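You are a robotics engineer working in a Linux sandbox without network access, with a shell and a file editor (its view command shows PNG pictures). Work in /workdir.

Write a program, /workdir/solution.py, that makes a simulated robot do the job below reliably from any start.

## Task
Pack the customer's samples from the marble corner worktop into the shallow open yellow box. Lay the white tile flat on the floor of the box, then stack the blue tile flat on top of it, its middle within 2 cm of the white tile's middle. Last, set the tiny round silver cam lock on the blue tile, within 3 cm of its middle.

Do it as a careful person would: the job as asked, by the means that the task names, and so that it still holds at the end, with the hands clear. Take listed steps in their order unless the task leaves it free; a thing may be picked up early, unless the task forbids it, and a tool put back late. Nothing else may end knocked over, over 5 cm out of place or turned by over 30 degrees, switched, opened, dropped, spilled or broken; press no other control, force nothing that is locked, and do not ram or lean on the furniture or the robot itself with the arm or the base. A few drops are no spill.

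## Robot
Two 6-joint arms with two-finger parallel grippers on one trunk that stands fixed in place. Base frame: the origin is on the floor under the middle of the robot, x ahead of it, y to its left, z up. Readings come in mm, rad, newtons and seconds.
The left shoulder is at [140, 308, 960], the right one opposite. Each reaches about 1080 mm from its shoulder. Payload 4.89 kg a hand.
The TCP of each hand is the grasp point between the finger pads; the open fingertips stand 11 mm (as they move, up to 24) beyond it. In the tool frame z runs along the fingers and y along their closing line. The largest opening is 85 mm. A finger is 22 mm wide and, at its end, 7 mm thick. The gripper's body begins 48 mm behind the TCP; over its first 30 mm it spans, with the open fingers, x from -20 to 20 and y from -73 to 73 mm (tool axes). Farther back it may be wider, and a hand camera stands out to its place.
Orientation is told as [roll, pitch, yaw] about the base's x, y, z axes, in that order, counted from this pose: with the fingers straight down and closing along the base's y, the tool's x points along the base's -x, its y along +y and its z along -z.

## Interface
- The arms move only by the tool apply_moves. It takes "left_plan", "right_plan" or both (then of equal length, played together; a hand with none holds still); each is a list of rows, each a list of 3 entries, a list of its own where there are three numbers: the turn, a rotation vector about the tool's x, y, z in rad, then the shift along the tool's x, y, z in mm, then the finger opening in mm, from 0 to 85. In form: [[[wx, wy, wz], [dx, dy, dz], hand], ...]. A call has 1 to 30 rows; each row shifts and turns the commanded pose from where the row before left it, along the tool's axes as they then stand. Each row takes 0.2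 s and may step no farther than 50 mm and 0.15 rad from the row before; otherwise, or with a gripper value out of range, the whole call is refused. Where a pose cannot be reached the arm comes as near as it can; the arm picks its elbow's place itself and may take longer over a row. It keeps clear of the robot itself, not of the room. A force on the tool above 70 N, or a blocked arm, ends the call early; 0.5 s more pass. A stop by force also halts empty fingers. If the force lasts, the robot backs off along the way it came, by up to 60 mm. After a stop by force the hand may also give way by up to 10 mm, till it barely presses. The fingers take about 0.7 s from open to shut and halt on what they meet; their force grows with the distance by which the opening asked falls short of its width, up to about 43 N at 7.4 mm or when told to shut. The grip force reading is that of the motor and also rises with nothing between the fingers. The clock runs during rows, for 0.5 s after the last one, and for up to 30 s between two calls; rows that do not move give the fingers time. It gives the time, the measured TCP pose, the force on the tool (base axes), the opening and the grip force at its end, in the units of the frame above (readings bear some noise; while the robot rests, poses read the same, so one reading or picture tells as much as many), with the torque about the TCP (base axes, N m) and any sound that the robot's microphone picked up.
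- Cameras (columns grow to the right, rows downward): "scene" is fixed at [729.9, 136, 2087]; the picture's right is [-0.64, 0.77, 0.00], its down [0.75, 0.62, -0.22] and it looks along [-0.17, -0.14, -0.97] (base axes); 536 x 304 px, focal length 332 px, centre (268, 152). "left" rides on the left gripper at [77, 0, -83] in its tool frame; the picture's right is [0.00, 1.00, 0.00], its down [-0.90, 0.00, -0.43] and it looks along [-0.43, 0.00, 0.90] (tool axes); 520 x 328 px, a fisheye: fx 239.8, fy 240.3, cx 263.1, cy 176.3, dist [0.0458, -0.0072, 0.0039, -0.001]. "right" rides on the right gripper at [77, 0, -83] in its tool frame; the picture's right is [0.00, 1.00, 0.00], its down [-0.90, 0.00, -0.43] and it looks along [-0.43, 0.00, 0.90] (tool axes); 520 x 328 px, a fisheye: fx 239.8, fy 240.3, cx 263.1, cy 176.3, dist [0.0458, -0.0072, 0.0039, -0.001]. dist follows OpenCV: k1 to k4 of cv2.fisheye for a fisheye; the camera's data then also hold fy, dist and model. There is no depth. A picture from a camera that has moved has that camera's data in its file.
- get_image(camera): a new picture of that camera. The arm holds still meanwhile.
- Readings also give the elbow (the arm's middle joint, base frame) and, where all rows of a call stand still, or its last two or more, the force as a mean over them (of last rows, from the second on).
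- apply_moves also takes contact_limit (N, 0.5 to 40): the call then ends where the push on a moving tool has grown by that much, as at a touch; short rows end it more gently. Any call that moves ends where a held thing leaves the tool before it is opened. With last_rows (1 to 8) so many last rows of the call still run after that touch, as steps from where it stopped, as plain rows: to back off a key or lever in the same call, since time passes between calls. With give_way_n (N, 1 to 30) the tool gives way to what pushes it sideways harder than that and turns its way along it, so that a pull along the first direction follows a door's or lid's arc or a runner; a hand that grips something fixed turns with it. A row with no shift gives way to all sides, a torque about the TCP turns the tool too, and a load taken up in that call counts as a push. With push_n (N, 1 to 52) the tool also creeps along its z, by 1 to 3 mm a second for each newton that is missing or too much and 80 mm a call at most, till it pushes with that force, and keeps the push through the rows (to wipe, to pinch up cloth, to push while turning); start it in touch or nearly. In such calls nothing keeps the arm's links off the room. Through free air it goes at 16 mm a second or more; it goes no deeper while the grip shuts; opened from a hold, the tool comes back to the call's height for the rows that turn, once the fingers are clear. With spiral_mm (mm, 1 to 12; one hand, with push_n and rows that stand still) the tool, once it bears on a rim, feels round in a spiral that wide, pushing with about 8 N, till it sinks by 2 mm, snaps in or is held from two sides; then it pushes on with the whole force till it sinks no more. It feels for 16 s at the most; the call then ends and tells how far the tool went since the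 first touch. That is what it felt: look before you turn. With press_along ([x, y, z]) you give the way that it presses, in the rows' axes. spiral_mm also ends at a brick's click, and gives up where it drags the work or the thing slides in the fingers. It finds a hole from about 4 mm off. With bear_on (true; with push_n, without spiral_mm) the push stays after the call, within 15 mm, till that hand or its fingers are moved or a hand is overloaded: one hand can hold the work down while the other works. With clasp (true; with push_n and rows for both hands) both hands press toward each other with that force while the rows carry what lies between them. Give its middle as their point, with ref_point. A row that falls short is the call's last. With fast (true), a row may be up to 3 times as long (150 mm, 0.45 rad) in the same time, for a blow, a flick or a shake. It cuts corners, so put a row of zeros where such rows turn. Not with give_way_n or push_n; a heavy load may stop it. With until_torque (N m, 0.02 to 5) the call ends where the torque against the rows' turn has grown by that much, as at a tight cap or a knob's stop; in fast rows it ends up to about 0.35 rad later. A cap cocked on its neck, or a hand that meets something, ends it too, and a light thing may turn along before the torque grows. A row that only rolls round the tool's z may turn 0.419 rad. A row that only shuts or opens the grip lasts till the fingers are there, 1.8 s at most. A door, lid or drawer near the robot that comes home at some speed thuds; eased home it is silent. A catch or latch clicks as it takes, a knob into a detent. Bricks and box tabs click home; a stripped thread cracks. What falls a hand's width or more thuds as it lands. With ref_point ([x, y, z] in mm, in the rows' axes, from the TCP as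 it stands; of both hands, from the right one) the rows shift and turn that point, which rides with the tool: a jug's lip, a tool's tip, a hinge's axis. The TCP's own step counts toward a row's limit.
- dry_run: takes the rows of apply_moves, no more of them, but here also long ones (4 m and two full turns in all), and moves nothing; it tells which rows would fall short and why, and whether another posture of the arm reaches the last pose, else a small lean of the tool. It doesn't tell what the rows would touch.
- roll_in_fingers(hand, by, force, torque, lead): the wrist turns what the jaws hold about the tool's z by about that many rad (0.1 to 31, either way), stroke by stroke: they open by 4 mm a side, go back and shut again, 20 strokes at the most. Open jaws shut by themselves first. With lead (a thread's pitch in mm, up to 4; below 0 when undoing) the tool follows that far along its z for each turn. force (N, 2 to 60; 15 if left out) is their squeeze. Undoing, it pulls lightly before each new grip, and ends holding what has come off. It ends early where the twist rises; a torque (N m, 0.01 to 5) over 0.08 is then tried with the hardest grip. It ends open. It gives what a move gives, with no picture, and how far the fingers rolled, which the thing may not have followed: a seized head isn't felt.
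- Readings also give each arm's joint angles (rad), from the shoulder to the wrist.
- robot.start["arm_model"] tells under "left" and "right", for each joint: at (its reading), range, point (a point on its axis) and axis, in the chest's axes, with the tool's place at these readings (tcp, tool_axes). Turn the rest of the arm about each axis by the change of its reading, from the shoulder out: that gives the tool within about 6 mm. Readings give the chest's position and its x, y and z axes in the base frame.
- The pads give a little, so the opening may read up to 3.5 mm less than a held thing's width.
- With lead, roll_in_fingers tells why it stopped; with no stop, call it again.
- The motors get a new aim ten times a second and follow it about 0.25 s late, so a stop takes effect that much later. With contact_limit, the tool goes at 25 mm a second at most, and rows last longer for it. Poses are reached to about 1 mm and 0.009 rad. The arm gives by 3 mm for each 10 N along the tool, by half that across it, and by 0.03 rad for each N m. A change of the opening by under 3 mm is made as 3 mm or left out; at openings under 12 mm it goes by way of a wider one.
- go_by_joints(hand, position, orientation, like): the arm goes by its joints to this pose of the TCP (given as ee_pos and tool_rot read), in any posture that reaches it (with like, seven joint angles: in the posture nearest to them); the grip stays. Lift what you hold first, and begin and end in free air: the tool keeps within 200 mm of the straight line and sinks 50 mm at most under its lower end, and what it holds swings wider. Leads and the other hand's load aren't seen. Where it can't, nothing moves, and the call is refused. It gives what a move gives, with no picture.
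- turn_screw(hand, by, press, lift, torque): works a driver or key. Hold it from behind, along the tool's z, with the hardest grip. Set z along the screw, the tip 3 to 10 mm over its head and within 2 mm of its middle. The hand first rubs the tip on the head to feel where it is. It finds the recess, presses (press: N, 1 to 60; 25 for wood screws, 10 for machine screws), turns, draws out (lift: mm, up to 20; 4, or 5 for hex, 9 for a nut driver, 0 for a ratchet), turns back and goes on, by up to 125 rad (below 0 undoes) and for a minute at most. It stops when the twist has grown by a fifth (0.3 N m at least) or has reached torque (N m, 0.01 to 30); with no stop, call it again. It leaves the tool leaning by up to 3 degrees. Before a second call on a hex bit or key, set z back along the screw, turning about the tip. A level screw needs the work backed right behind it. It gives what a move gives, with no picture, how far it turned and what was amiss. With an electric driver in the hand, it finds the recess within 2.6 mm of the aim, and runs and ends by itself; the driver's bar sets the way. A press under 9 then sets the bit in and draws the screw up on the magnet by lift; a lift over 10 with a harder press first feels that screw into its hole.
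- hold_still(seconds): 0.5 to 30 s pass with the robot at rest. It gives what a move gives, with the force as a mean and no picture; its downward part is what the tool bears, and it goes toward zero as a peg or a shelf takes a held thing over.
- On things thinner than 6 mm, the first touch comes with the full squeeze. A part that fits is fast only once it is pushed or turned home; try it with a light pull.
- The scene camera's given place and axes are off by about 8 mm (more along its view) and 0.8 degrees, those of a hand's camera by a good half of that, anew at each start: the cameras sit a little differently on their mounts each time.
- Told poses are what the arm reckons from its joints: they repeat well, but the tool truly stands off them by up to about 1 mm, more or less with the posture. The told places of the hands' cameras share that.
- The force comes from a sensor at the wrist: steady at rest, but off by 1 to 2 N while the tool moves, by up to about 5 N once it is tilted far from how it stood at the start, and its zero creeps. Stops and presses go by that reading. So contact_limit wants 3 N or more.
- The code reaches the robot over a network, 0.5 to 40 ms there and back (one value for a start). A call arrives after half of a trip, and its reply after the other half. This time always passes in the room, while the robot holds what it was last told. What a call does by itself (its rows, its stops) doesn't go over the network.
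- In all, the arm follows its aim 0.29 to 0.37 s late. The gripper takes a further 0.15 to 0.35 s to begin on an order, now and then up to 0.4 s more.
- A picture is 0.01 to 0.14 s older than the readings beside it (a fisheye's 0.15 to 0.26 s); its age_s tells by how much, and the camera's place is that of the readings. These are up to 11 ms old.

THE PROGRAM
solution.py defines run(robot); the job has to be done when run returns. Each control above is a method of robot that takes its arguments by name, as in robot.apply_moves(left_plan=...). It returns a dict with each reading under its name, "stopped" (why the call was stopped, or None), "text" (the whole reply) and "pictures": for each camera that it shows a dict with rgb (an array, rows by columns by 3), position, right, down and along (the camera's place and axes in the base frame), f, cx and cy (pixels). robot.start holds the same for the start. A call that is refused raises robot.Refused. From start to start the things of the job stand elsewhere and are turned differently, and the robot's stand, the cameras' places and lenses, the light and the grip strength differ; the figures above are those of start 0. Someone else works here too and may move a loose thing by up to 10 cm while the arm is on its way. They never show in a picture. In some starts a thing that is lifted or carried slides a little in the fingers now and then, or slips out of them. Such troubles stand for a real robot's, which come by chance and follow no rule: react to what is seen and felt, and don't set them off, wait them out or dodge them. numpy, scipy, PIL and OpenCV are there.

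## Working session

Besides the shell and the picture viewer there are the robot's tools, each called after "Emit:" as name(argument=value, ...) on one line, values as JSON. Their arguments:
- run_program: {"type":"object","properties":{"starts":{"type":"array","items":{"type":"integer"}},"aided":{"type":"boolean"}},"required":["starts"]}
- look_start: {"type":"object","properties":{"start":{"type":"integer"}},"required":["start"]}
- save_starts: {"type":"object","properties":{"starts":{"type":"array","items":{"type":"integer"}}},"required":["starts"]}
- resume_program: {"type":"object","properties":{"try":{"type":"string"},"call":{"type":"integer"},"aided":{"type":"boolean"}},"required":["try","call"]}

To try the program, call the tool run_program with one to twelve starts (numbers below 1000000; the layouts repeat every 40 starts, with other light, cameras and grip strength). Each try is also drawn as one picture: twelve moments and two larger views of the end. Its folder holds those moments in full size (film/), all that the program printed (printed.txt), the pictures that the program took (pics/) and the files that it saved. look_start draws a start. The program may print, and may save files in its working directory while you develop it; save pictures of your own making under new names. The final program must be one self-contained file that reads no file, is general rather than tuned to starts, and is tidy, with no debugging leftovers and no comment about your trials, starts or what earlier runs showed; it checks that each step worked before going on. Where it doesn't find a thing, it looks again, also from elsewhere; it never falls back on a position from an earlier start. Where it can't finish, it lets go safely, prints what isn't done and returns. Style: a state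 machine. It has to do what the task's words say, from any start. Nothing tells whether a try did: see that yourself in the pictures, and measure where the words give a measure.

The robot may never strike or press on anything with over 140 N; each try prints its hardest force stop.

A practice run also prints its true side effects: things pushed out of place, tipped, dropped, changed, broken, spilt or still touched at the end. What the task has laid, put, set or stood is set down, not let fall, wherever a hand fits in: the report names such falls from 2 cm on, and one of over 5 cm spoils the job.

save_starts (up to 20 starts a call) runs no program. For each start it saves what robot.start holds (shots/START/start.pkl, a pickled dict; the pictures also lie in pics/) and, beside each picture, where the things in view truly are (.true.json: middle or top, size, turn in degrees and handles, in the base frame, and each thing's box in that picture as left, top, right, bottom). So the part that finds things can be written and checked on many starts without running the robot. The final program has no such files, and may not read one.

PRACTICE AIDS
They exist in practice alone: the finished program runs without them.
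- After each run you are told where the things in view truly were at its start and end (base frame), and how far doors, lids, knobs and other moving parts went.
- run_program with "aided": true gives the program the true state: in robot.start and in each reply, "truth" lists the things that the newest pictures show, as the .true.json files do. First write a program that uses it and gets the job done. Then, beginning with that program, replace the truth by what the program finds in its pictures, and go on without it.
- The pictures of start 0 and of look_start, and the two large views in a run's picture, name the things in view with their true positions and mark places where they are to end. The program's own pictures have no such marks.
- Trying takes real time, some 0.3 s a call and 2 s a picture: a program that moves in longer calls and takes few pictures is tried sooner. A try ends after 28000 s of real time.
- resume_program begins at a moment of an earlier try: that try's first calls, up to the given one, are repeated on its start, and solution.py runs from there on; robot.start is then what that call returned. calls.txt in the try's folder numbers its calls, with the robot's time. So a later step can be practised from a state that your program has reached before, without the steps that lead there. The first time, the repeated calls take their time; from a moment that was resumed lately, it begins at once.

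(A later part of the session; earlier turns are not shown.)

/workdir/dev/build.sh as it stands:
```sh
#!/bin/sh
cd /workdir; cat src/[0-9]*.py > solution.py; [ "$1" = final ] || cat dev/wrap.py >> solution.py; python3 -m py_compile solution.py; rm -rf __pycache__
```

```bash
cd /workdir; sed -n 401,800p src/4_job.py; cat dev/wrap.py dev/s.sh
```

```text
            faults = arm.strain(poses, ground) + np.maximum(height - 49, 0) + 2 * np.maximum(22 - leeway, 0)
            near_edge = 1 - ramp(room.at(room.inset, middles), 10, 60)
            return faults, ramp(height, 14.5, 16) + 2 * ramp(height, 25, 43) + 25 * near_edge

        start, goal = arm.pose, arm.unwound(self.hold.tool_poses(self.target))
        entries = [(goal, 0)]
        if self.into_box and not self.in_box(self.item):
            axis = int(self.item.small)
            shift = heading(self.box.pose[3] + axis * np.pi / 2) * ((self.box.size[axis] + self.item.size[0]) / 2 + 20)
            entries = [(goal, 700)] + [(goal + np.r_[side * shift, 0, 0, 0], 0) for side in (1, -1)]
        ways = []
        for entry, surcharge in entries:
            path, cost = find_way(start, entry, price, (70, 70, 0, 0.4, 0))
            last = np.linspace(entry, goal, 20)
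            faults, risks = price(last)
            ways.append((cost + surcharge + effort(goal - entry) * (1 + risks + faults).mean() + 60 * faults.max(),
                         np.vstack([path, last])))
        path = lifted(resample(min(ways, key=lambda way: way[0])[1], 5, 0.05))
        faults, _ = price(path)
        if faults.max() > max(faults[0], faults[-1]) + 30:
            raise NoWay("there is no clear way for the load")
        marks = np.r_[0, np.cumsum(effort(np.diff(path * (1 - UP), axis=0)))]
        path[:, 2] = (path[:, 2] - 0.7 * np.abs(marks[:, None] - marks)).max(1)
        return path

    def helpful_strokes(self, tile):
        """Strokes after which the tile is easier to grasp, the best first."""
        distances = (15, 30, 55, 85)
        strokes = [Stroke(spot, np.arctan2(-normal[1], -normal[0]) + slant, distance, False)
                   for spot, normal in zip(tile.outline[::2], tile.normals[::2])
                   for slant in (0, 0.35, -0.35) for distance in distances]
        if tile.flat:
            corners = combinations((1, -1), (1, -1)).T
            spots = [(0, 0), *corners * (45, 15), *corners * (65, 27)]
            strokes += [Stroke(np.r_[spot, tile.size[2]], angle, distance, True)
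                        for spot in spots for angle in np.arange(16) * np.pi / 8 for distance in distances]
        results = np.array([stroke.result(tile.pose) for stroke in strokes])
        ground = self.ground(4, without=tile)
        results[:, 2] = ground.under(thing_points(results, tile.sole)).min(1)

        def overlap(poses):
            heights = ground.under(thing_points(poses, tile.sole))
            rises = np.minimum(heights - heights.min(-1, keepdims=True), 40)
            return 30 * (rises.max(-1) > 3) + 2 * rises.mean(-1)

        now = overlap(tile.pose)
        costs = self.grasps(tile, results)[1].min(1) + overlap(results)
        costs += np.maximum(overlap((results + tile.pose) / 2) - now, 0)
        costs += 30 * (1 - ramp(self.room.at(self.room.inset, results), 25, 50))
        costs += [0.01 * stroke.distance + stroke.on_top for stroke in strokes]
        helpful = costs < self.best_grasp(tile)[1] + now
        return [strokes[index] for index in np.argsort(costs) if helpful[index]]

    def plan_stroke(self, tile):
        """The best stroke that an arm can make: the stroke, the arm, and its first and last pose."""
        others, all_things = self.ground(3, without=tile), self.ground(3)
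        hand = hand_points(0)
        for stroke in self.helpful_strokes(tile)[:200]:
            spot = thing_points(tile.pose, stroke.spot[None])[0]
            way = np.linspace(*((0, stroke.distance) if stroke.on_top else (-22, stroke.distance - 9)), 12)
            tips = spot[:2] + way[:, None] * heading(tile.pose[3] + stroke.angle)
            for (tilt, turn), arm, side in itertools.product(self.PUSHING_POSTURES, (self.right, self.left), (1, -1)):
                yaw = np.arctan2(*(spot[:2] - arm.base[:2])[::-1]) + side * turn
                places = tips + heading(yaw) * (finger_tip(0) * np.sin(tilt) - 11 * np.cos(tilt) * (tilt > 0))
                poses = arm.unwound([(*place, spot[2] + 2 + tip_depth(0, tilt), yaw, tilt) for place in places])
                if arm.strain_over(poses, others, 15).any():
                    continue
                lack = max(1.5 - others.gap(tool_points(poses, hand)).min(), 0)
                poses[:, 2] += lack
                if lack < 3 and all_things.gap(tool_points(poses[0], hand)) > 1:
                    return stroke, arm, poses[0], poses[-1]
        return None

    # ------------------------------------------------------------ the states

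    def prepare(self):
        """Brings both hands down below the wall cabinets, and the left one out of the way."""
        for arm in (self.left, self.right):
            arm.follow([np.r_[arm.pose[:2], self.PARKED[arm.side][2], 0, 0]])
        self.travel(self.left, self.PARKED["left"])
        return State.SURVEY

    def survey(self):
        """Looks over the whole worktop, each time from other places, and finds what isn't packed yet."""
        if self.surveys == 4:
            return State.FINISH
        shift = 45 * heading(2.1 * self.surveys) * (self.surveys > 0)
        self.surveys += 1
        wanted = [self.box] + [item for item in self.items if not self.in_place(item)]
        for thing in wanted[1:]:
            thing.pose = None
        shots = [self.look_at(np.r_[(x, y) + shift, self.room.top], 125, rad(yaw), rad(tilt)).shot
                 for x, y, yaw, tilt in self.SURVEY]
        self.mount, top = calibrate(shots, self.mount, self.room.top)
        views = [View(shot, self.mount) for shot in shots]
        self.room = Room(top)
        self.room.chart(*views)
        self.room.measure_end()
        for thing in wanted:
            pose, score = self.find(thing, views, (740, -220), 440)
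            if score < 0.3 * thing.sure:
                print(f"The {thing.name} wasn't found.")
                return State.SURVEY
            if thing is self.box:
                self.move_box(pose)
            thing.pose = pose
        return State.CHECK if any(map(self.in_box, self.items)) else State.CHOOSE

    def choose(self):
        """Picks the next item in order; a later one that lies in the box too early comes out first."""
        pending = [item for item in self.items if not self.in_place(item)]
        if not pending:
            return State.FINISH
        early = [item for item in pending[1:] if self.in_box(item)]
        self.item, self.into_box = (early[-1], False) if early else (pending[0], True)
        packed = [item for item in self.items if item not in pending]
        if self.item.small and self.in_box(self.item) and self.best_grasp(self.item)[1] > self.POSSIBLE_GRASP:
            self.item, self.into_box = (early[:-1] or packed or [self.item])[-1], False
        return State.LOCATE

    def locate(self):
        item = self.item
        was_in_box = self.in_box(item)
        if not self.pin_down(item):
            item.not_at.append(item.pose[:2])
            item.pose = None
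            return State.SURVEY
        if self.in_box(item) != was_in_box:
            return State.CHOOSE
        may_push = not item.small and self.pushes < 15
        return State.PUSH if may_push and self.best_grasp(item)[1] > self.POSSIBLE_GRASP else State.GRASP

    def push(self):
        """Slides a tile that is out of reach, hemmed in or propped up to where it can be grasped.
        If no stroke helps, a loose item next to it is put aside first."""
        self.pushes += 1
        plan = self.plan_stroke(self.item)
        if plan is None:
            neighbours = self.neighbours(self.item)
            if not (neighbours and self.into_box):
                return State.GRASP
            self.item, self.into_box = neighbours[0], False
            return State.LOCATE
        stroke, arm, first, last = plan
        if arm is self.left:
            self.travel(self.right, self.PARKED["right"])
        arm.grip(0)
        self.travel(arm, self.above(first, 0))
        touched = arm.feel_down(first - 9 * UP)
        floor = arm.pose[2] - first[2] + 2 if touched else -2
        ready = touched and floor < 5 if stroke.on_top else floor < 3.5
        if ready and stroke.on_top:
            arm.follow([last + (floor - 2) * UP], step=8, push_n=10, press_along=(-arm.axes[2]).tolist())
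        elif ready:
            arm.follow([first + floor * UP])
            arm.follow([last + floor * UP], step=5, contact_limit=15)
        self.get_clear(arm)
        if ready and self.item.flat:
            self.item.pose = stroke.result(self.item.pose)
        if arm is self.left:
            self.travel(arm, self.PARKED["left"])
        return State.CHECK

    def above(self, pose, opening):
        gap = self.ground(10, open_box=False).gap(tool_points(pose, hand_points(opening)))
        return pose + UP * np.clip(9 - gap, 17, 60)

    def grasp(self):
        """Feels down beside the item, shuts the fingers and checks by their width that they hold it."""
        arm, item = self.right, self.item
        width, opening = item.size[1], self.opening_for(item)
        if self.felt is not None and length(item.pose[:2] - self.felt[0]) < 5:
            item.pose[:2] += self.felt[1]
        pose, cost = self.best_grasp(item)
        self.picks += 1
        if cost > self.POSSIBLE_GRASP + 15 or self.picks > 60:
            return State.FINISH
        arm.opening = opening
        self.travel(arm, self.above(pose, opening))
        arm.grip(opening)
        torque = arm.read("ft_torque")
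        lengthen = tip_depth(width, pose[4]) - tip_depth(opening, pose[4])
        touched = arm.feel_down(pose - (lengthen + 4) * UP)
        floor = arm.pose[2] - pose[2] + lengthen + 0.7 if touched else 0
        if floor > 4.5:
            across = heading(pose[3] + np.pi / 2)
            side = np.sign((arm.read("ft_torque") - torque)[:2] @ [across[1], -across[0]])
            self.felt = (item.pose[:2].copy(), 4 * side * across)
            print(f"A finger came down on the {item.name} or on something beside it.")
            self.missed_grasps.append(pose)
            self.get_clear(arm)
            return State.CHECK
        self.felt = None
        arm.follow([pose + floor * UP])
        held = arm.grip(max(width - 15, 0))
        if not width - 4 < held < width + 3:
            print(f"The fingers didn't get hold of the {item.name}.")
            item.not_at += [item.pose[:2].copy()] * item.small
            self.missed_grasps.append(pose)
            arm.grip(opening)
            self.get_clear(arm)
            return State.CHECK
        arm.load_width, self.aims, self.missed_grasps = held, 0, []
        self.taken_from.append(item.pose[:2].copy())
        self.hold = Hold.between(arm.pose, item.pose + [0, 0, floor, 0, 0, 0])
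        self.into_box &= item.upright
        if pose[4] in TURNING_TILTS:
            self.hold = self.hold.turned(TURNING_TILTS.sum() - pose[4], width / 2)
        return State.CARRY

    def carry(self):
        if self.choose_target() > 3 and self.into_box and not self.in_box(self.item):
            self.into_box = False
            self.choose_target()
        path = self.carry_path()
        self.right.follow(path[:1], step=12)
        self.right.follow(path, step=20, turn=0.1)
        self.item.pose = self.hold.thing_pose(self.right.pose)
        return State.AIM if self.into_box else State.SET_DOWN

    def aim(self):
        """Looks whether the box still stands under the held item."""
        arm, item, box = self.right, self.item, self.box
        body = np.vstack([item.sole, item.sole + [0, 0, item.size[2]]])
        views = [View(arm.shoot(), self.mount, hidden=[self.hold.in_tool_frame(body[::3])])]
        in_place = box.score(box.pose[None], views, gap=3, unseen=0.5)[0]
        sightings = box.search(views, box.pose, 130, self.room.top, unseen=0.5)
        self.aims += 1
        if sightings and sightings[0].score > max(in_place + 0.12, 0.55) and self.aims < 4:
            self.move_box(sightings[0].pose)
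            return State.CARRY
        self.into_box = in_place > 0.35
        return State.SET_DOWN if self.into_box else State.CARRY

    def set_down(self):
        """Lowers the item until it bears, and lets go if that is at the height it should be."""
        arm, item = self.right, self.item
        above, pose = arm.pose, arm.unwound(self.hold.tool_poses(self.target))
        touched = arm.feel_down(pose - 7 * UP)
        if not (touched and -5 < arm.pose[2] - pose[2] < 12):
            print(f"The {item.name} didn't come to rest where it should.")
            arm.follow([above], step=15)
            self.taken_from.append(self.target[:2])
            self.into_box = False
            return State.CARRY
        self.let_go()
        self.get_clear(arm)
        return State.CHECK

    def check(self):
        """Looks at the box and all that shows in it, and at the last handled item and what lies near it."""
        if not self.pin_down(self.box):
            return State.SURVEY
        touched = [self.item, *self.neighbours(self.item)]
        for item in self.items:
            inside = self.in_box(item)
            covered = item is self.white and inside and self.in_box(self.blue)
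            if covered or not (inside or item in touched):
                continue
            if not self.pin_down(item, self.views[-1:] if inside else []):
                item.pose = None
                return State.SURVEY
        return State.CHOOSE

    def recover(self):
        """After a slip or a failed move: puts aside what is still held and looks how things stand."""
        if self.right.load_width and self.into_box:
            self.into_box = False
            return State.CARRY
        self.stand_back()
        return State.SURVEY if any(thing.pose is None for thing in (self.box, *self.items)) else State.CHECK

    def stand_back(self):
        """Empties the right hand where it is, without letting anything fall, and frees both hands."""
        arm = self.right
        if arm.load_width:
            arm.feel_down(arm.pose - UP * (self.hold.thing_pose(arm.pose)[2] - self.room.top + 5))
        if self.hold is not None:
            self.let_go()
        self.get_clear(arm)
        if effort(self.left.pose - self.PARKED["left"]) > 30:
            self.get_clear(self.left)
            self.travel(self.left, self.PARKED["left"])

    def let_go(self):
        """Opens the fingers if they still hold the item, and notes where it should lie now."""
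        arm, item = self.right, self.item
        item.pose = self.hold.thing_pose(arm.pose) * [1, 1, 1, 1, 0, 0]
        item.pose[2] = self.ground(0, without=item, clutter=0).under(item.pose)
        holding, arm.load_width, self.hold = arm.load_width, None, None
        if holding:
            arm.grip(self.opening_for(item))

    def finish(self):
        """Leaves with empty hands, clear of the work, and says what is undone."""
        try:
            self.stand_back()
            if self.box.pose is None:
                self.travel(self.right, self.PARKED["right"])
            else:
                self.point_at(self.box.pose[:3], 150, self.right.pose[3], rad(20))
        except (Slipped, *self.failures) as reason:
            print(f"The hand couldn't draw back all the way: {reason}")
        undone = [item.name for item in self.items if not self.in_place(item)]
        print(f"Not packed as asked: {', '.join(undone)}." if undone else "Both tiles and the cam lock are packed.")


def run(robot):
    Job(robot).run()


# ================= development wrapper =================
import pickle, time, builtins, traceback
np.set_printoptions(suppress=True, linewidth=200, precision=1)
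_T={}; _LOG=[]; _OUT=open('dev.txt','w'); _NOW=[0.]; _MOVES=[]
def print(*a):
    _OUT.write(f'{_NOW[0]:6.1f} '+' '.join(str(x) for x in a)+'\n'); _OUT.flush()
def _upd(tr):
    tiles=[t for t in tr if t['name']=='wall tile']; new={}
    if len(tiles)==2: new['white'],new['blue']=tiles
    elif tiles:
        t=tiles[0]; c=[k for k in('white','blue') if k in _T]
        new[min(c,key=lambda k:length(np.subtract(_T[k]['centre'],t['centre']))) if len(c)==2 else 'white' if t['centre'][1]>-5 else 'blue']=t
        if len(c)==2 and _JOB[0].item is not None and _JOB[0].item.name[:4] in('whit','blue') and min(length(np.subtract(_T[k]['centre'],t['centre'])) for k in c)>3: new={_JOB[0].item.name.split()[0]:t}
    for t in tr:
        if t['name']=='cam lock': new['lock']=t
        if t['name']=='kit tray' and 'centre' in t: new['box']=t
    for k,t in new.items():
        if k in _T and length(np.subtract(_T[k]['centre'],t['centre']))>4 and not _JOB[0].right.load_width: print('   truth',k,_T[k]['centre'],'->',t['centre'],t['yaw'],'tilt',t['tilt'])
    _T.update(new)
_JOB=[None]; _SC=[0]; _STATE=['']
class _Spy:
    def __init__(s,r): s.r=r; s.start=r.start; s.Refused=r.Refused
    def apply_moves(s,**k):
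        o=s.r.apply_moves(**k); _NOW[0]=o['time_s']
        if o['stopped'] and 'as was asked' not in o['stopped']: print('   STOP',o['stopped'][11:62],o['right_ee_pos'],np.degrees(o['right_tool_rot']),'w',o['right_width'],'was',_JOB[0].right.load_width,'F',o['right_force'])
        return o
    def hold_still(s,**k):
        o=s.r.hold_still(**k); _NOW[0]=o['time_s']; s.last=o; return o
    def get_image(s,**k):
        o=s.r.get_image(**k); _upd(o.get('truth',[])); a=_JOB[0].right
        _LOG.append(dict(tag=_STATE[0],frame=(a.read('ee_pos'),a.axes),width=float(a.read('width')),pic=o['pictures']['right'],truth=dict(_T),time=_NOW[0],hold=_JOB[0].hold and tuple(_JOB[0].hold)))
        return o
def _err(th,p):
    k=th.name.split()[0].replace('cam','lock')
    if p is None or k not in _T: return ''
    t=_T[k]; q=np.array([*t['centre'],rad(t['yaw']+(0 if k=='box' else 90))]); c=thing_points(p,np.array([[0,0,th.size[2]/2]]))[0]
    return f"err {np.r_[seen_from(q,c[:2]),c[2]-q[2]]} {0 if th.small else np.degrees(wrap(p[3]-q[3],np.pi)):.1f} tilt {np.degrees(p[4:])} true {t['tilt']}"
def _patch():
    for st in State:
        def mk(f,n):
            def g(self):
                _STATE[0]=n+' '+(self.item.name.split()[0] if self.item else ''); c=time.process_time(); print(_STATE[0].upper(),'' if self.into_box else 'aside')
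                return f(self)
            return g
        setattr(Job,st.name.lower(),mk(getattr(Job,st.name.lower()),st.name.lower()))
    f0=Job.find
    def find(self,th,views,c,r):
        s=f0(self,th,views,c,r); print(f'   find {th.name} v{len(_LOG)-1} n{len(views)} {s.score:.2f}',None if s.pose is None else s.pose[:3],_err(th,s.pose)); return s
    Job.find=find
    f1=Arm.feel_down
    def fd(self,p):
        t=f1(self,p); print('   feel',t,'F',self.read('force')[2],f'{self.pose[2]-p[2]:.1f} above end; pose',self.pose[:3],np.degrees(self.pose[3:])); return t
    Arm.feel_down=fd
    f2=Arm.follow
    def fo(self,path,**k):
        t=f2(self,path,**k); e=self.pose-self.unwound(path[-1])
        if not t and effort(e)>4: print('   SHORT',self.side,np.array(path[-1]),e)
        return t
    Arm.follow=fo
    f3=Job.plan_stroke
    def ps(self,tile):
        r=f3(self,tile)
        if r: print('   push',r[1].side,r[0].spot[:2],np.degrees(wrap(r[0].angle+tile.pose[3])).round(),r[0][2:],'tilt',np.degrees(r[2][4]).round(),'cost now',self.best_grasp(tile)[1].round(1),'expect',r[0].result(tile.pose)[[0,1,3]]*[1,1,57.3])
        return r
    Job.plan_stroke=ps
    f5=Thing.score
    def sc(self,poses,views,gap=2.0,unseen=0.0):
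        r=f5(self,poses,views,gap,unseen)
        if gap==3 and unseen and len(poses)==1: _SC[0]=round(float(r[0]),2)
        return r
    Thing.score=sc
    f6=Job.inspect_lock; f7=Lock.trace; _TR=[]
    def trace(self,*a): r=f7(self,*a); _TR.append(r.score); return r
    Lock.trace=trace
    def il(self):
        r=f6(self); print(f'   inspect v{len(_LOG)-1}',r,f'{_TR[-2]:.2f} {_TR[-1]:.2f} up',self.lock.upright,np.degrees(self.lock.pose[3]).round(),_err(self.lock,self.lock.pose)); return r
    Job.inspect_lock=il
    f4=Job.aim
    def aim(self):
        b=self.box.pose.copy(); r=f4(self); print('   held',np.array(self.hold)*[1,1,57.3],_err(self.item,self.hold.thing_pose(self.right.pose)),'| box','MOVED' if (b!=self.box.pose).any() else '',r.name,_SC[0]); return r
    Job.aim=aim
def run(robot):
    _patch(); spy=_Spy(robot); job=_JOB[0]=Job(spy); _upd(robot.start.get('truth',[]))
    try: job.run()
    except Exception: print(traceback.format_exc()); builtins.print('CRASH',traceback.format_exc()[-600:])
    finally:
        pickle.dump(_LOG,open('log.pkl','wb')); pickle.dump((job.mount,job.room.top),open('cal.pkl','wb'))
    L=open('dev.txt').read().splitlines()
    builtins.print(' / '.join(l[7:60] for l in L if l[7:11] in('The ','A mo','A fi','Not ','Both') or 'SHORT' in l), '| cpu',round(time.process_time()),'pushes',job.pushes,'surveys',job.surveys,'end',job.room.end_x)
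#!/bin/sh
# brief view of a run's log
for d in "$@"; do echo "== $d"; grep -v -E 'CHOOSE|CHECK|SET_DOWN|AIM ' $d/dev.txt | sed 's/tilt \[0. 0.\] true 0//; s/  */ /g'; done
```

```bash
cd /workdir; dev/build.sh
```

```text
(no output)
```

Emit:
run_program(starts=[139,19,59,97,46,91,7,17,52,85,120,121], aided=true)

```text
start 139: the program did not end by itself; ended at 63 s after 37 calls; force stops 0; side effects: none; picture: runs/033_start139/film.png
truly, at the start (base frame, mm): wall tile middle [1034.0, 38.0, 934.0], turned 175.0 degrees; kit tray top [708.0, -257.0, 934.0], turned -153.0 degrees; wall tile middle [861.0, -15.0, 934.0], turned -90.0 degrees; cam lock middle [768.0, -422.0, 936.0], turned 84.0 degrees; kit tray middle [708.0, -257.0, 947.0], turned -153.0 degrees; left base top drawer middle [598.0, -343.0, 787.0], slid to 0.0 (shut 0.0, open 380.0)
truly, at the end (base frame, mm): wall tile middle [1034.0, 38.0, 934.0], turned 175.0 degrees; kit tray top [708.0, -257.0, 934.0], turned -153.0 degrees; wall tile middle [861.0, -15.0, 934.0], turned -90.0 degrees; cam lock middle [768.0, -422.0, 936.0], turned 84.0 degrees; kit tray middle [708.0, -257.0, 947.0], turned -153.0 degrees; faucet carton middle [1075.0, -390.0, 1005.0], turned 171.0 degrees
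truly, parts that move: left base top drawer slides from 0 (shut) to 380 (open) mm: 0 at the start, 0 to 0 on the way, 0 at the end

start 19: the program ran to its end; ended at 316 s after 175 calls; force stops 0; side effects: none; picture: runs/033_start19/film.png
truly, at the start (base frame, mm): wall tile middle [1034.0, 38.0, 934.0], turned 175.0 degrees; kit tray top [708.0, -257.0, 934.0], turned -153.0 degrees; wall tile middle [861.0, -15.0, 934.0], turned -90.0 degrees; cam lock middle [768.0, -422.0, 936.0], turned 84.0 degrees; kit tray middle [708.0, -257.0, 947.0], turned -153.0 degrees; left base top drawer middle [598.0, -343.0, 787.0], slid to 0.0 (shut 0.0, open 380.0)
truly, at the end (base frame, mm): wall tile middle [708.0, -260.0, 938.0], turned 116.0 degrees; kit tray top [708.0, -257.0, 934.0], turned -153.0 degrees; wall tile middle [708.0, -259.0, 946.0], turned -63.0 degrees; cam lock middle [709.0, -261.0, 956.0], turned 78.0 degrees; kit tray middle [708.0, -257.0, 947.0], turned -153.0 degrees; left base top drawer middle [598.0, -343.0, 787.0], slid to 0.0 (shut 0.0, open 380.0); faucet carton middle [1075.0, -390.0, 1005.0], turned 171.0 degrees
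truly, parts that move: left base top drawer slides from 0 (shut) to 380 (open) mm: 0 at the start, 0 to 0 on the way, 0 at the end
   SHORT right [992.3 -49.1 977.4  -2.5   0.8] [ 0.   /    SHORT left [ 430.  510. 1035.    0.    0.] [2.2 1. / The fingers didn't get hold of the cam lock. / Both tiles and the cam lock are packed. | cpu 41 pushes 3 surveys 1 end 460.0

start 59: the program did not end by itself; ended at 62 s after 37 calls; force stops 0; side effects: none; picture: runs/033_start59/film.png
truly, at the start (base frame, mm): wall tile middle [1034.0, 38.0, 934.0], turned 175.0 degrees; kit tray top [708.0, -257.0, 934.0], turned -153.0 degrees; wall tile middle [861.0, -15.0, 934.0], turned -90.0 degrees; cam lock middle [768.0, -422.0, 936.0], turned 84.0 degrees; kit tray middle [708.0, -257.0, 947.0], turned -153.0 degrees; left base top drawer middle [598.0, -343.0, 787.0], slid to 0.0 (shut 0.0, open 380.0)
truly, at the end (base frame, mm): wall tile middle [1034.0, 38.0, 934.0], turned 175.0 degrees; kit tray top [708.0, -257.0, 934.0], turned -153.0 degrees; wall tile middle [861.0, -15.0, 934.0], turned -90.0 degrees; cam lock middle [768.0, -422.0, 936.0], turned 84.0 degrees; kit tray middle [708.0, -257.0, 947.0], turned -153.0 degrees; faucet carton middle [1075.0, -390.0, 1005.0], turned 171.0 degrees
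truly, parts that move: left base top drawer slides from 0 (shut) to 380 (open) mm: 0 at the start, 0 to 0 on the way, 0 at the end

start 97: the program ran to its end; ended at 296 s after 166 calls; force stops 0; side effects: none; picture: runs/033_start97/film.png
truly, at the start (base frame, mm): wall tile middle [909.0, 67.0, 934.0], turned -114.0 degrees; kit tray top [645.0, -412.0, 934.0], turned 115.0 degrees; wall tile middle [953.0, -183.0, 934.0], turned -90.0 degrees; cam lock middle [807.0, -158.0, 936.0], turned 171.0 degrees; kit tray middle [645.0, -412.0, 947.0], turned 115.0 degrees; left base top drawer middle [598.0, -343.0, 787.0], slid to 0.0 (shut 0.0, open 380.0)
truly, at the end (base frame, mm): wall tile middle [645.0, -416.0, 938.0], turned -156.0 degrees; kit tray top [645.0, -412.0, 934.0], turned 115.0 degrees; wall tile middle [645.0, -420.0, 946.0], turned -155.0 degrees; cam lock middle [645.0, -420.0, 956.0], turned 167.0 degrees; kit tray middle [645.0, -412.0, 947.0], turned 115.0 degrees; left base top drawer middle [598.0, -343.0, 787.0], slid to 0.0 (shut 0.0, open 380.0); hinge plate middle [795.0, -448.0, 1412.0], turned -176.0 degrees; hinge plate middle [797.0, -515.0, 1412.0], turned -180.0 degrees; electrical box middle [871.0, -478.0, 1438.0], turned 177.0 degrees
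truly, parts that move: left base top drawer slides from 0 (shut) to 380 (open) mm: 0 at the start, 0 to 0 on the way, 0 at the end
The fingers didn't get hold of the white tile. / The blue tile slipped out of the fingers. / Both tiles and the cam lock are packed. | cpu 41 pushes 1 surveys 1 end 462.0

start 46: the program ran to its end; ended at 204 s after 119 calls; force stops 0; side effects: none; picture: runs/033_start46/film.png
truly, at the start (base frame, mm): wall tile middle [987.0, 49.0, 934.0], turned 75.0 degrees; kit tray top [733.0, -423.0, 934.0], turned 73.0 degrees; wall tile middle [764.0, -230.0, 934.0], turned -90.0 degrees; cam lock middle [586.0, -345.0, 936.0], turned 157.0 degrees
truly, at the end (base frame, mm): kit tray top [733.0, -423.0, 934.0], turned 73.0 degrees; wall tile middle [734.0, -418.0, 946.0], turned -18.0 degrees; cam lock middle [735.0, -416.0, 956.0], turned 174.0 degrees; kit tray middle [733.0, -423.0, 947.0], turned 73.0 degrees; left base top drawer middle [598.0, -343.0, 787.0], slid to 0.0 (shut 0.0, open 380.0); faucet carton middle [1087.0, -390.0, 1005.0], turned 171.0 degrees; hinge plate middle [795.0, -448.0, 1412.0], turned -176.0 degrees; hinge plate middle [797.0, -515.0, 1412.0], turned -180.0 degrees
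truly, parts that move: left base top drawer slides from 0 (shut) to 380 (open) mm: 0 at the start, 0 to 0 on the way, 0 at the end; left base middle drawer slides from 0 (shut) to 380 (open) mm: 0 at the start, 0 to 0 on the way, 0 at the end
Both tiles and the cam lock are packed. | cpu 32 pushes 1 surveys 1 end 462.0

start 91: the program ran to its end; ended at 176 s after 111 calls; force stops 0; side effects: none; picture: runs/033_start91/film.png
truly, at the start (base frame, mm): wall tile middle [940.0, 76.0, 934.0], turned -96.0 degrees; kit tray top [691.0, -342.0, 934.0], turned -166.0 degrees; wall tile middle [786.0, -154.0, 934.0], turned -90.0 degrees; cam lock middle [599.0, -183.0, 936.0], turned 33.0 degrees; kit tray middle [691.0, -342.0, 947.0], turned -166.0 degrees
truly, at the end (base frame, mm): wall tile middle [694.0, -342.0, 938.0], turned -76.0 degrees; kit tray top [691.0, -342.0, 934.0], turned -166.0 degrees; wall tile middle [693.0, -341.0, 946.0], turned -77.0 degrees; cam lock middle [694.0, -342.0, 956.0], turned 48.0 degrees; kit tray middle [691.0, -342.0, 947.0], turned -166.0 degrees; left base top drawer middle [597.0, -344.0, 787.0], slid to 0.0 (shut 0.0, open 380.0); faucet carton middle [1042.0, -349.0, 1005.0], turned 171.0 degrees
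truly, parts that move: left base top drawer slides from 0 (shut) to 380 (open) mm: 0 at the start, 0 to 0 on the way, 0 at the end
A finger came down on the white tile or on something  / Both tiles and the cam lock are packed. | cpu 29 pushes 0 surveys 1 end 464.0

start 7: the program ran to its end; ended at 221 s after 139 calls; force stops 0; side effects: none; picture: runs/033_start7/film.png
truly, at the start (base frame, mm): wall tile middle [752.0, 53.0, 934.0], turned 67.0 degrees; kit tray top [477.0, -210.0, 934.0], turned 132.0 degrees; wall tile middle [755.0, -292.0, 934.0], turned -90.0 degrees; cam lock middle [677.0, -431.0, 936.0], turned 37.0 degrees; kit tray middle [477.0, -210.0, 947.0], turned 132.0 degrees; left base top drawer middle [498.0, -343.0, 787.0], slid to 0.0 (shut 0.0, open 380.0)
truly, at the end (base frame, mm): wall tile middle [477.0, -210.0, 938.0], turned 41.0 degrees; kit tray top [477.0, -210.0, 934.0], turned 132.0 degrees; wall tile middle [477.0, -208.0, 946.0], turned -138.0 degrees; cam lock middle [477.0, -207.0, 956.0], turned 57.0 degrees; kit tray middle [477.0, -210.0, 947.0], turned 132.0 degrees; left base top drawer middle [498.0, -343.0, 787.0], slid to 0.0 (shut 0.0, open 380.0)
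truly, parts that move: left base top drawer slides from 0 (shut) to 380 (open) mm: 0 at the start, 0 to 0 on the way, 0 at the end
A finger came down on the white tile or on something  / The blue tile slipped out of the fingers. / Both tiles and the cam lock are packed. | cpu 37 pushes 0 surveys 1 end 362.0

start 17: the program ran to its end; ended at 159 s after 97 calls; force stops 0; side effects: none; picture: runs/033_start17/film.png
truly, at the start (base frame, mm): wall tile middle [909.0, 67.0, 934.0], turned -114.0 degrees; kit tray top [645.0, -412.0, 934.0], turned 115.0 degrees; wall tile middle [953.0, -183.0, 934.0], turned -90.0 degrees; cam lock middle [807.0, -158.0, 936.0], turned 171.0 degrees; kit tray middle [645.0, -412.0, 947.0], turned 115.0 degrees; left base top drawer middle [598.0, -343.0, 787.0], slid to 0.0 (shut 0.0, open 380.0)
truly, at the end (base frame, mm): wall tile middle [646.0, -413.0, 938.0], turned -155.0 degrees; kit tray top [645.0, -412.0, 934.0], turned 115.0 degrees; wall tile middle [646.0, -413.0, 946.0], turned -155.0 degrees; cam lock middle [646.0, -414.0, 956.0], turned 175.0 degrees; kit tray middle [645.0, -412.0, 947.0], turned 115.0 degrees; left base top drawer middle [598.0, -343.0, 787.0], slid to 0.0 (shut 0.0, open 380.0); hinge plate middle [795.0, -448.0, 1412.0], turned -176.0 degrees
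truly, parts that move: left base top drawer slides from 0 (shut) to 380 (open) mm: 0 at the start, 0 to 0 on the way, 0 at the end
   SHORT right [ 642.  -405.9  997.6    2.     0.6] [ / Both tiles and the cam lock are packed. | cpu 27 pushes 0 surveys 1 end 462.0

start 52: the program ran to its end; ended at 208 s after 135 calls; force stops 0; side effects: none; picture: runs/033_start52/film.png
truly, at the start (base frame, mm): wall tile middle [851.0, 97.0, 934.0], turned -4.0 degrees; kit tray top [794.0, -311.0, 934.0], turned -1.0 degrees; wall tile middle [934.0, -56.0, 934.0], turned -90.0 degrees; cam lock middle [656.0, -522.0, 936.0], turned 55.0 degrees; kit tray middle [794.0, -311.0, 947.0], turned -1.0 degrees
truly, at the end (base frame, mm): wall tile middle [795.0, -312.0, 938.0], turned -91.0 degrees; kit tray top [794.0, -311.0, 934.0], turned -1.0 degrees; wall tile middle [795.0, -311.0, 946.0], turned -92.0 degrees; cam lock middle [795.0, -312.0, 956.0], turned 57.0 degrees; kit tray middle [794.0, -311.0, 947.0], turned -1.0 degrees; faucet carton middle [1042.0, -422.0, 1005.0], turned 171.0 degrees; left base top drawer middle [598.0, -343.0, 787.0], slid to 0.0 (shut 0.0, open 380.0)
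truly, parts that move: left base top drawer slides from 0 (shut) to 380 (open) mm: 0 at the start, 0 to 0 on the way, 0 at the end; right sink cupboard door turns from 0 (shut) to 100 (open) degrees: 0 at the start, 0 to 0 on the way, 0 at the end
The blue tile slipped out of the fingers. / The blue tile slipped out of the fingers. / Both tiles and the cam lock are packed. | cpu 38 pushes 0 surveys 1 end 460.0

start 85: the program ran to its end; ended at 199 s after 114 calls; force stops 0; side effects: none; picture: runs/033_start85/film.png
truly, at the start (base frame, mm): wall tile middle [1025.0, 45.0, 934.0], turned 62.0 degrees; kit tray top [529.0, -309.0, 934.0], turned 57.0 degrees; wall tile middle [750.0, -206.0, 934.0], turned -90.0 degrees; cam lock middle [683.0, -459.0, 936.0], turned -153.0 degrees; kit tray middle [529.0, -309.0, 947.0], turned 57.0 degrees; left base top drawer middle [498.0, -343.0, 787.0], slid to 0.0 (shut 0.0, open 380.0)
truly, at the end (base frame, mm): wall tile middle [527.0, -309.0, 938.0], turned -33.0 degrees; kit tray top [529.0, -309.0, 934.0], turned 57.0 degrees; wall tile middle [527.0, -308.0, 946.0], turned -33.0 degrees; cam lock middle [527.0, -307.0, 956.0], turned -169.0 degrees; kit tray middle [529.0, -309.0, 947.0], turned 57.0 degrees; left base top drawer middle [498.0, -343.0, 787.0], slid to 0.0 (shut 0.0, open 380.0); hinge plate middle [695.0, -448.0, 1412.0], turned -176.0 degrees; faucet carton middle [993.0, -390.0, 1005.0], turned 171.0 degrees; hinge plate middle [697.0, -515.0, 1412.0], turned -180.0 degrees
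truly, parts that move: left base top drawer slides from 0 (shut) to 380 (open) mm: 0 at the start, 0 to 0 on the way, 0 at the end; left base middle drawer slides from 0 (shut) to 380 (open) mm: 0 at the start, 0 to 0 on the way, 0 at the end
Both tiles and the cam lock are packed. | cpu 31 pushes 1 surveys 1 end 360.0

start 120: the program ran to its end; ended at 162 s after 98 calls; force stops 0; side effects: none; picture: runs/033_start120/film.png
truly, at the start (base frame, mm): wall tile middle [895.0, 3.0, 934.0], turned 66.0 degrees; kit tray top [591.0, -308.0, 934.0], turned 62.0 degrees; wall tile middle [794.0, -235.0, 934.0], turned -90.0 degrees; cam lock middle [788.0, -474.0, 936.0], turned 30.0 degrees; kit tray middle [591.0, -308.0, 947.0], turned 62.0 degrees
truly, at the end (base frame, mm): kit tray top [591.0, -308.0, 934.0], turned 62.0 degrees; wall tile middle [592.0, -308.0, 946.0], turned -28.0 degrees; cam lock middle [592.0, -307.0, 956.0], turned 32.0 degrees; kit tray middle [591.0, -308.0, 947.0], turned 62.0 degrees; left base top drawer middle [598.0, -343.0, 787.0], slid to 0.0 (shut 0.0, open 380.0); faucet carton middle [1042.0, -425.0, 1005.0], turned 171.0 degrees
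truly, parts that move: left base top drawer slides from 0 (shut) to 380 (open) mm: 0 at the start, 0 to 0 on the way, 0 at the end; left base middle drawer slides from 0 (shut) to 380 (open) mm: 0 at the start, 0 to 0 on the way, 0 at the end
Both tiles and the cam lock are packed. | cpu 27 pushes 0 surveys 1 end 462.0

start 121: the program ran to its end; ended at 160 s after 96 calls; force stops 0; side effects: none; picture: runs/033_start121/film.png
truly, at the start (base frame, mm): wall tile middle [820.0, 72.0, 934.0], turned -90.0 degrees; kit tray top [509.0, -397.0, 934.0], turned -141.0 degrees; wall tile middle [659.0, -152.0, 934.0], turned -90.0 degrees; cam lock middle [668.0, -296.0, 936.0], turned 169.0 degrees; kit tray middle [509.0, -397.0, 947.0], turned -141.0 degrees; left base top drawer middle [548.0, -343.0, 787.0], slid to 0.0 (shut 0.0, open 380.0)
truly, at the end (base frame, mm): wall tile middle [511.0, -397.0, 938.0], turned -51.0 degrees; kit tray top [509.0, -397.0, 934.0], turned -141.0 degrees; wall tile middle [510.0, -396.0, 946.0], turned -51.0 degrees; cam lock middle [510.0, -398.0, 956.0], turned -168.0 degrees; kit tray middle [509.0, -397.0, 947.0], turned -141.0 degrees; left base top drawer middle [548.0, -343.0, 787.0], slid to 0.0 (shut 0.0, open 380.0); hinge plate middle [745.0, -448.0, 1412.0], turned -176.0 degrees
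truly, parts that move: left base top drawer slides from 0 (shut) to 380 (open) mm: 0 at the start, 0 to 0 on the way, 0 at the end; right sink cupboard door turns from 0 (shut) to 100 (open) degrees: 0 at the start, 0 to 0 on the way, 0 at the end
Both tiles and the cam lock are packed. | cpu 27 pushes 0 surveys 1 end 380.0
```

```bash
cd /workdir; for s in 139 59; do ls runs/033_start$s; cat runs/033_start$s/printed.txt; tail -20 runs/033_start$s/dev.txt; tail -5 runs/033_start$s/calls.txt; done; dev/s.sh runs/033_start19
```

```text
calls.txt
dev.txt
film
film.png
pics
printed.txt
solution.py
   0.0 PREPARE  
   5.7 SURVEY  
  39.7    find box v9 n10 0.90 [ 707.6 -257.   932.2] err [ 0.3 -0.2  2.7] 0.3 tilt [0. 0.] true 0
  39.7    find white tile v9 n10 0.25 [1031.3   37.3  932.2] err [ 0.9 -2.6  2.2] 0.1 tilt [0. 0.] true 0
  39.7    find blue tile v9 n10 0.64 [860.6 -15.4 932.2] err [-0.4 -0.4  2.2] 0.1 tilt [0. 0.] true 0
  39.7    find cam lock v9 n10 0.62 [ 766.7 -421.7  932.2] err [ 1.4 -0.2  2.2] 0.0 tilt [0. 0.] true 0
  39.7 CHOOSE  
  39.7 LOCATE WHITE 
  63.2    find white tile v10 n1 0.62 [1031.1   36.8  932.2] err [ 1.5 -2.7  2.2] -0.1 tilt [0. 0.] true 0
  63.2 PUSH WHITE 
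33 39.7 s get_image
34 57.9 s apply_moves
35 62.2 s apply_moves
36 63.2 s hold_still
37 63.2 s get_image
calls.txt
dev.txt
film
film.png
pics
printed.txt
solution.py
   0.0 PREPARE  
   3.7 SURVEY  
  37.6    find box v9 n10 0.94 [ 709.7 -257.9  932.1] err [-1.1  1.6  2.6] 0.1 tilt [0. 0.] true 0
  37.6    find white tile v9 n10 0.29 [1033.7   37.3  932.1] err [ 0.8 -0.3  2.1] 0.0 tilt [0. 0.] true 0
  37.6    find blue tile v9 n10 0.70 [862.4 -15.7 932.1] err [ 1.4 -0.7  2.1] 0.1 tilt [0. 0.] true 0
  37.6    find cam lock v9 n10 0.62 [ 768.8 -422.1  932.1] err [-0.8 -0.   2.1] 0.0 tilt [0. 0.] true 0
  37.6 CHOOSE  
  37.6 LOCATE WHITE 
  61.5    find white tile v10 n1 0.74 [1033.6   36.4  932.1] err [ 1.7 -0.2  2.1] -0.6 tilt [0. 0.] true 0
  61.5 PUSH WHITE 
33 37.6 s get_image
34 56.1 s apply_moves
35 60.5 s apply_moves
36 61.5 s hold_still
37 61.5 s get_image
== runs/033_start19
 0.0 PREPARE 
 5.4 SURVEY 
 43.0 find box v9 n10 0.91 [ 706.4 -257.7 931.7] err [ 1.7 -0.1 2.2] 0.2 
 43.0 find white tile v9 n10 0.34 [1030.6 38.3 931.7] err [-0. -3.4 1.7] 0.1 
 43.0 find blue tile v9 n10 0.65 [859.7 -14.9 931.7] err [-1.3 0.1 1.7] 0.1 
 43.0 find cam lock v9 n10 0.58 [ 765.4 -421.8 931.7] err [2.6 0.1 1.7] 0.0 
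 43.0 LOCATE WHITE 
 67.0 find white tile v10 n1 0.75 [1031.2 37.7 931.7] err [ 0.5 -2.8 1.7] -0.2 
 67.0 PUSH WHITE 
 67.0 push right [-45. -15.] -140.0 (55, True) tilt 47.0 cost now 29.8 expect [995.7 3.7 76.5]
 75.7 feel True F 3.1 4.6 above end; pose [1034.4 -14. 961.5] [-144.3 47.3]
 78.8 SHORT right [992.3 -49.1 977.4 -2.5 0.8] [ 0. -0.3 -5.4 -0. -0. ]
 83.1 truth white [1034.0, 38.0, 934.0] -> [992.0, 4.0, 934.0] 176.0 tilt 0
 83.1 find box v11 n1 0.62 [ 707.6 -257.2 931.7] err [ 0.5 -0. 2.2] 0.6 
 87.3 find white tile v12 n1 0.73 [990. 2.9 931.7] err [ 1.2 -1.9 1.7] 0.4 
 93.8 find blue tile v13 n1 0.78 [859.4 -15.1 931.7] err [-1.6 -0.1 1.7] 0.1 
 93.8 LOCATE WHITE 
 100.3 find white tile v14 n1 0.76 [989.6 3. 931.7] err [ 1.2 -2.4 1.7] 0.1 
 100.3 PUSH WHITE 
 100.3 push left [ 75. -22.3] -74.0 (85, False) tilt 47.0 cost now 26.2 expect [986.2 -63. 63.1]
 116.5 feel True F 0.4 6.6 above end; pose [1004.2 105.6 955.5] [135. 46.8]
 131.8 truth white [992.0, 4.0, 934.0] -> [987.0, -65.0, 934.0] 163.0 tilt 0
 131.8 find box v15 n1 0.61 [ 707.7 -257.5 931.7] err [0.5 0.3 2.2] 0.4 
 137.4 find white tile v16 n1 0.50 [982.7 -65.5 931.7] err [ 1.7 -4. 1.7] -0.1 
 140.8 find blue tile v17 n1 0.74 [859.4 -15.4 931.7] err [-1.6 -0.4 1.7] 0.1 
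 140.8 LOCATE WHITE 
 148.6 find white tile v18 n1 0.74 [983.4 -66. 931.7] err [ 2. -3.2 1.7] -0.4 
 148.6 PUSH WHITE 
 148.6 push left [ 75. -22.3] -107.0 (55, False) tilt 47.0 cost now 22.9 expect [ 959.4 -112.8 65.7]
 164.8 feel True F 0.4 6.5 above end; pose [1027.5 27.9 955.4] [131.4 47.2]
 176.1 SHORT left [ 430. 510. 1035. 0. 0.] [2.2 1.9 3.5 0. 0. ]
 180.7 truth white [987.0, -65.0, 934.0] -> [968.0, -116.0, 934.0] 159.0 tilt 0
 180.7 find box v19 n1 0.60 [ 707.8 -257.6 931.7] err [0.5 0.4 2.2] 0.4 
 187.8 find white tile v20 n1 0.61 [ 965.1 -116.6 931.7] err [ 1.6 -2.5 1.7] -0.4 
 192.2 find blue tile v21 n1 0.75 [859.4 -14.9 931.7] err [-1.6 0.1 1.7] 0.1 
 192.2 LOCATE WHITE 
 195.8 find white tile v22 n1 0.53 [ 965.7 -112.6 931.7] err [-2.4 -3.4 1.7] 0.0 
 195.8 GRASP WHITE 
 200.8 feel False F 0.0 1.5 above end; pose [ 952.5 -146. 944. ] [ 68.8 -24.9]
 202.9 CARRY WHITE 
 214.5 feel True F -0.1 7.1 above end; pose [ 675.9 -275.6 953.6] [ 27.5 -25.2]
 221.9 truth white [707.0, -258.0, 980.0] -> [708.0, -260.0, 938.0] 116.0 tilt 0
 221.9 find box v24 n1 0.62 [ 705.7 -257.7 931.7] err [ 2.4 -0.4 2.2] -0.3 
 221.9 find white tile v24 n1 0.64 [ 705.7 -259.6 935.7] err [ 1.9 -1.3 1.7] 0.3 
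 221.9 LOCATE BLUE 
 227.4 find blue tile v25 n1 0.75 [859.1 -15. 931.7] err [-1.9 -0. 1.7] 0.1 
 227.4 GRASP BLUE 
 232.1 feel False F 1.1 1.5 above end; pose [844.4 -15.4 940.3] [0.3 0.1]
 235.0 CARRY BLUE 
 245.7 feel True F -3.0 15.2 above end; pose [ 692.8 -266.5 965.5] [26.3 -0.7]
 252.4 truth blue [708.0, -259.0, 980.0] -> [708.0, -259.0, 946.0] -63.0 tilt 0
 252.4 find box v27 n1 0.63 [ 708. -257.7 931.7] err [0.3 0.6 2.2] 0.5 
 252.4 find blue tile v27 n1 0.85 [ 707.5 -260.2 943.7] err [-1. -0.9 1.7] -0.6 
 252.4 LOCATE CAM 
 257.3 find cam lock v28 n1 0.76 [ 766.3 -422. 931.7] err [1.7 0.1 1.7] 0.0 
 259.8 inspect v29 True 0.90 0.45 up True 180.0 err [ 1.8 -1. 1.7] 0.0 
 259.8 GRASP CAM 
 264.9 feel True F -0.5 1.8 above end; pose [ 766.6 -421. 952.5] [-0.1 0.1]
 267.3 The fingers didn't get hold of the cam lock.
 273.3 truth lock [768.0, -422.0, 936.0] -> [857.0, -403.0, 936.0] 79.0 tilt 0
 273.3 find box v30 n1 0.61 [ 707.8 -257.7 931.7] err [0.5 0.5 2.2] 0.3 
 273.3 find blue tile v30 n1 0.85 [ 707.5 -260.2 943.7] err [-1. -0.8 1.7] -0.6 
 277.5 find cam lock v31 n1 0.73 [ 854.5 -403.9 931.7] err [2.3 1.3 1.7] 0.0 
 280.5 inspect v32 True 0.91 0.46 up True 180.0 err [2. 0.9 1.7] 0.0 
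 280.5 LOCATE CAM 
 284.2 find cam lock v33 n1 0.71 [ 854.6 -402.6 931.7] err [2.4 0. 1.7] 0.0 
 286.8 inspect v34 True 0.85 0.44 up True 180.0 err [ 2. -0. 1.7] 0.0 
 286.8 GRASP CAM 
 291.9 feel True F 0.2 1.5 above end; pose [ 854.5 -402.7 952.2] [ 0.1 -0.2]
 294.2 CARRY CAM 
 303.6 feel True F 0.0 5.2 above end; pose [ 708.7 -260.4 974.4] [-2.6 0.3]
 309.7 truth lock [709.0, -261.0, 980.0] -> [709.0, -261.0, 956.0] 78.0 tilt 0
 309.7 find box v36 n1 0.61 [ 707.8 -257.7 931.7] err [0.5 0.5 2.2] 0.4 
 309.7 find blue tile v36 n1 0.84 [ 707.3 -260.2 943.7] err [-1.1 -0.7 1.7] -0.4 
 309.7 find cam lock v36 n1 0.86 [ 708.5 -260.3 951.7] err [ 0.7 -0.6 1.7] 0.0 
 313.6 inspect v37 True 0.99 0.45 up True 180.0 err [ 1.1 -0.5 1.7] 0.0 
 313.6 FINISH CAM 
 315.8 Both tiles and the cam lock are packed.
```

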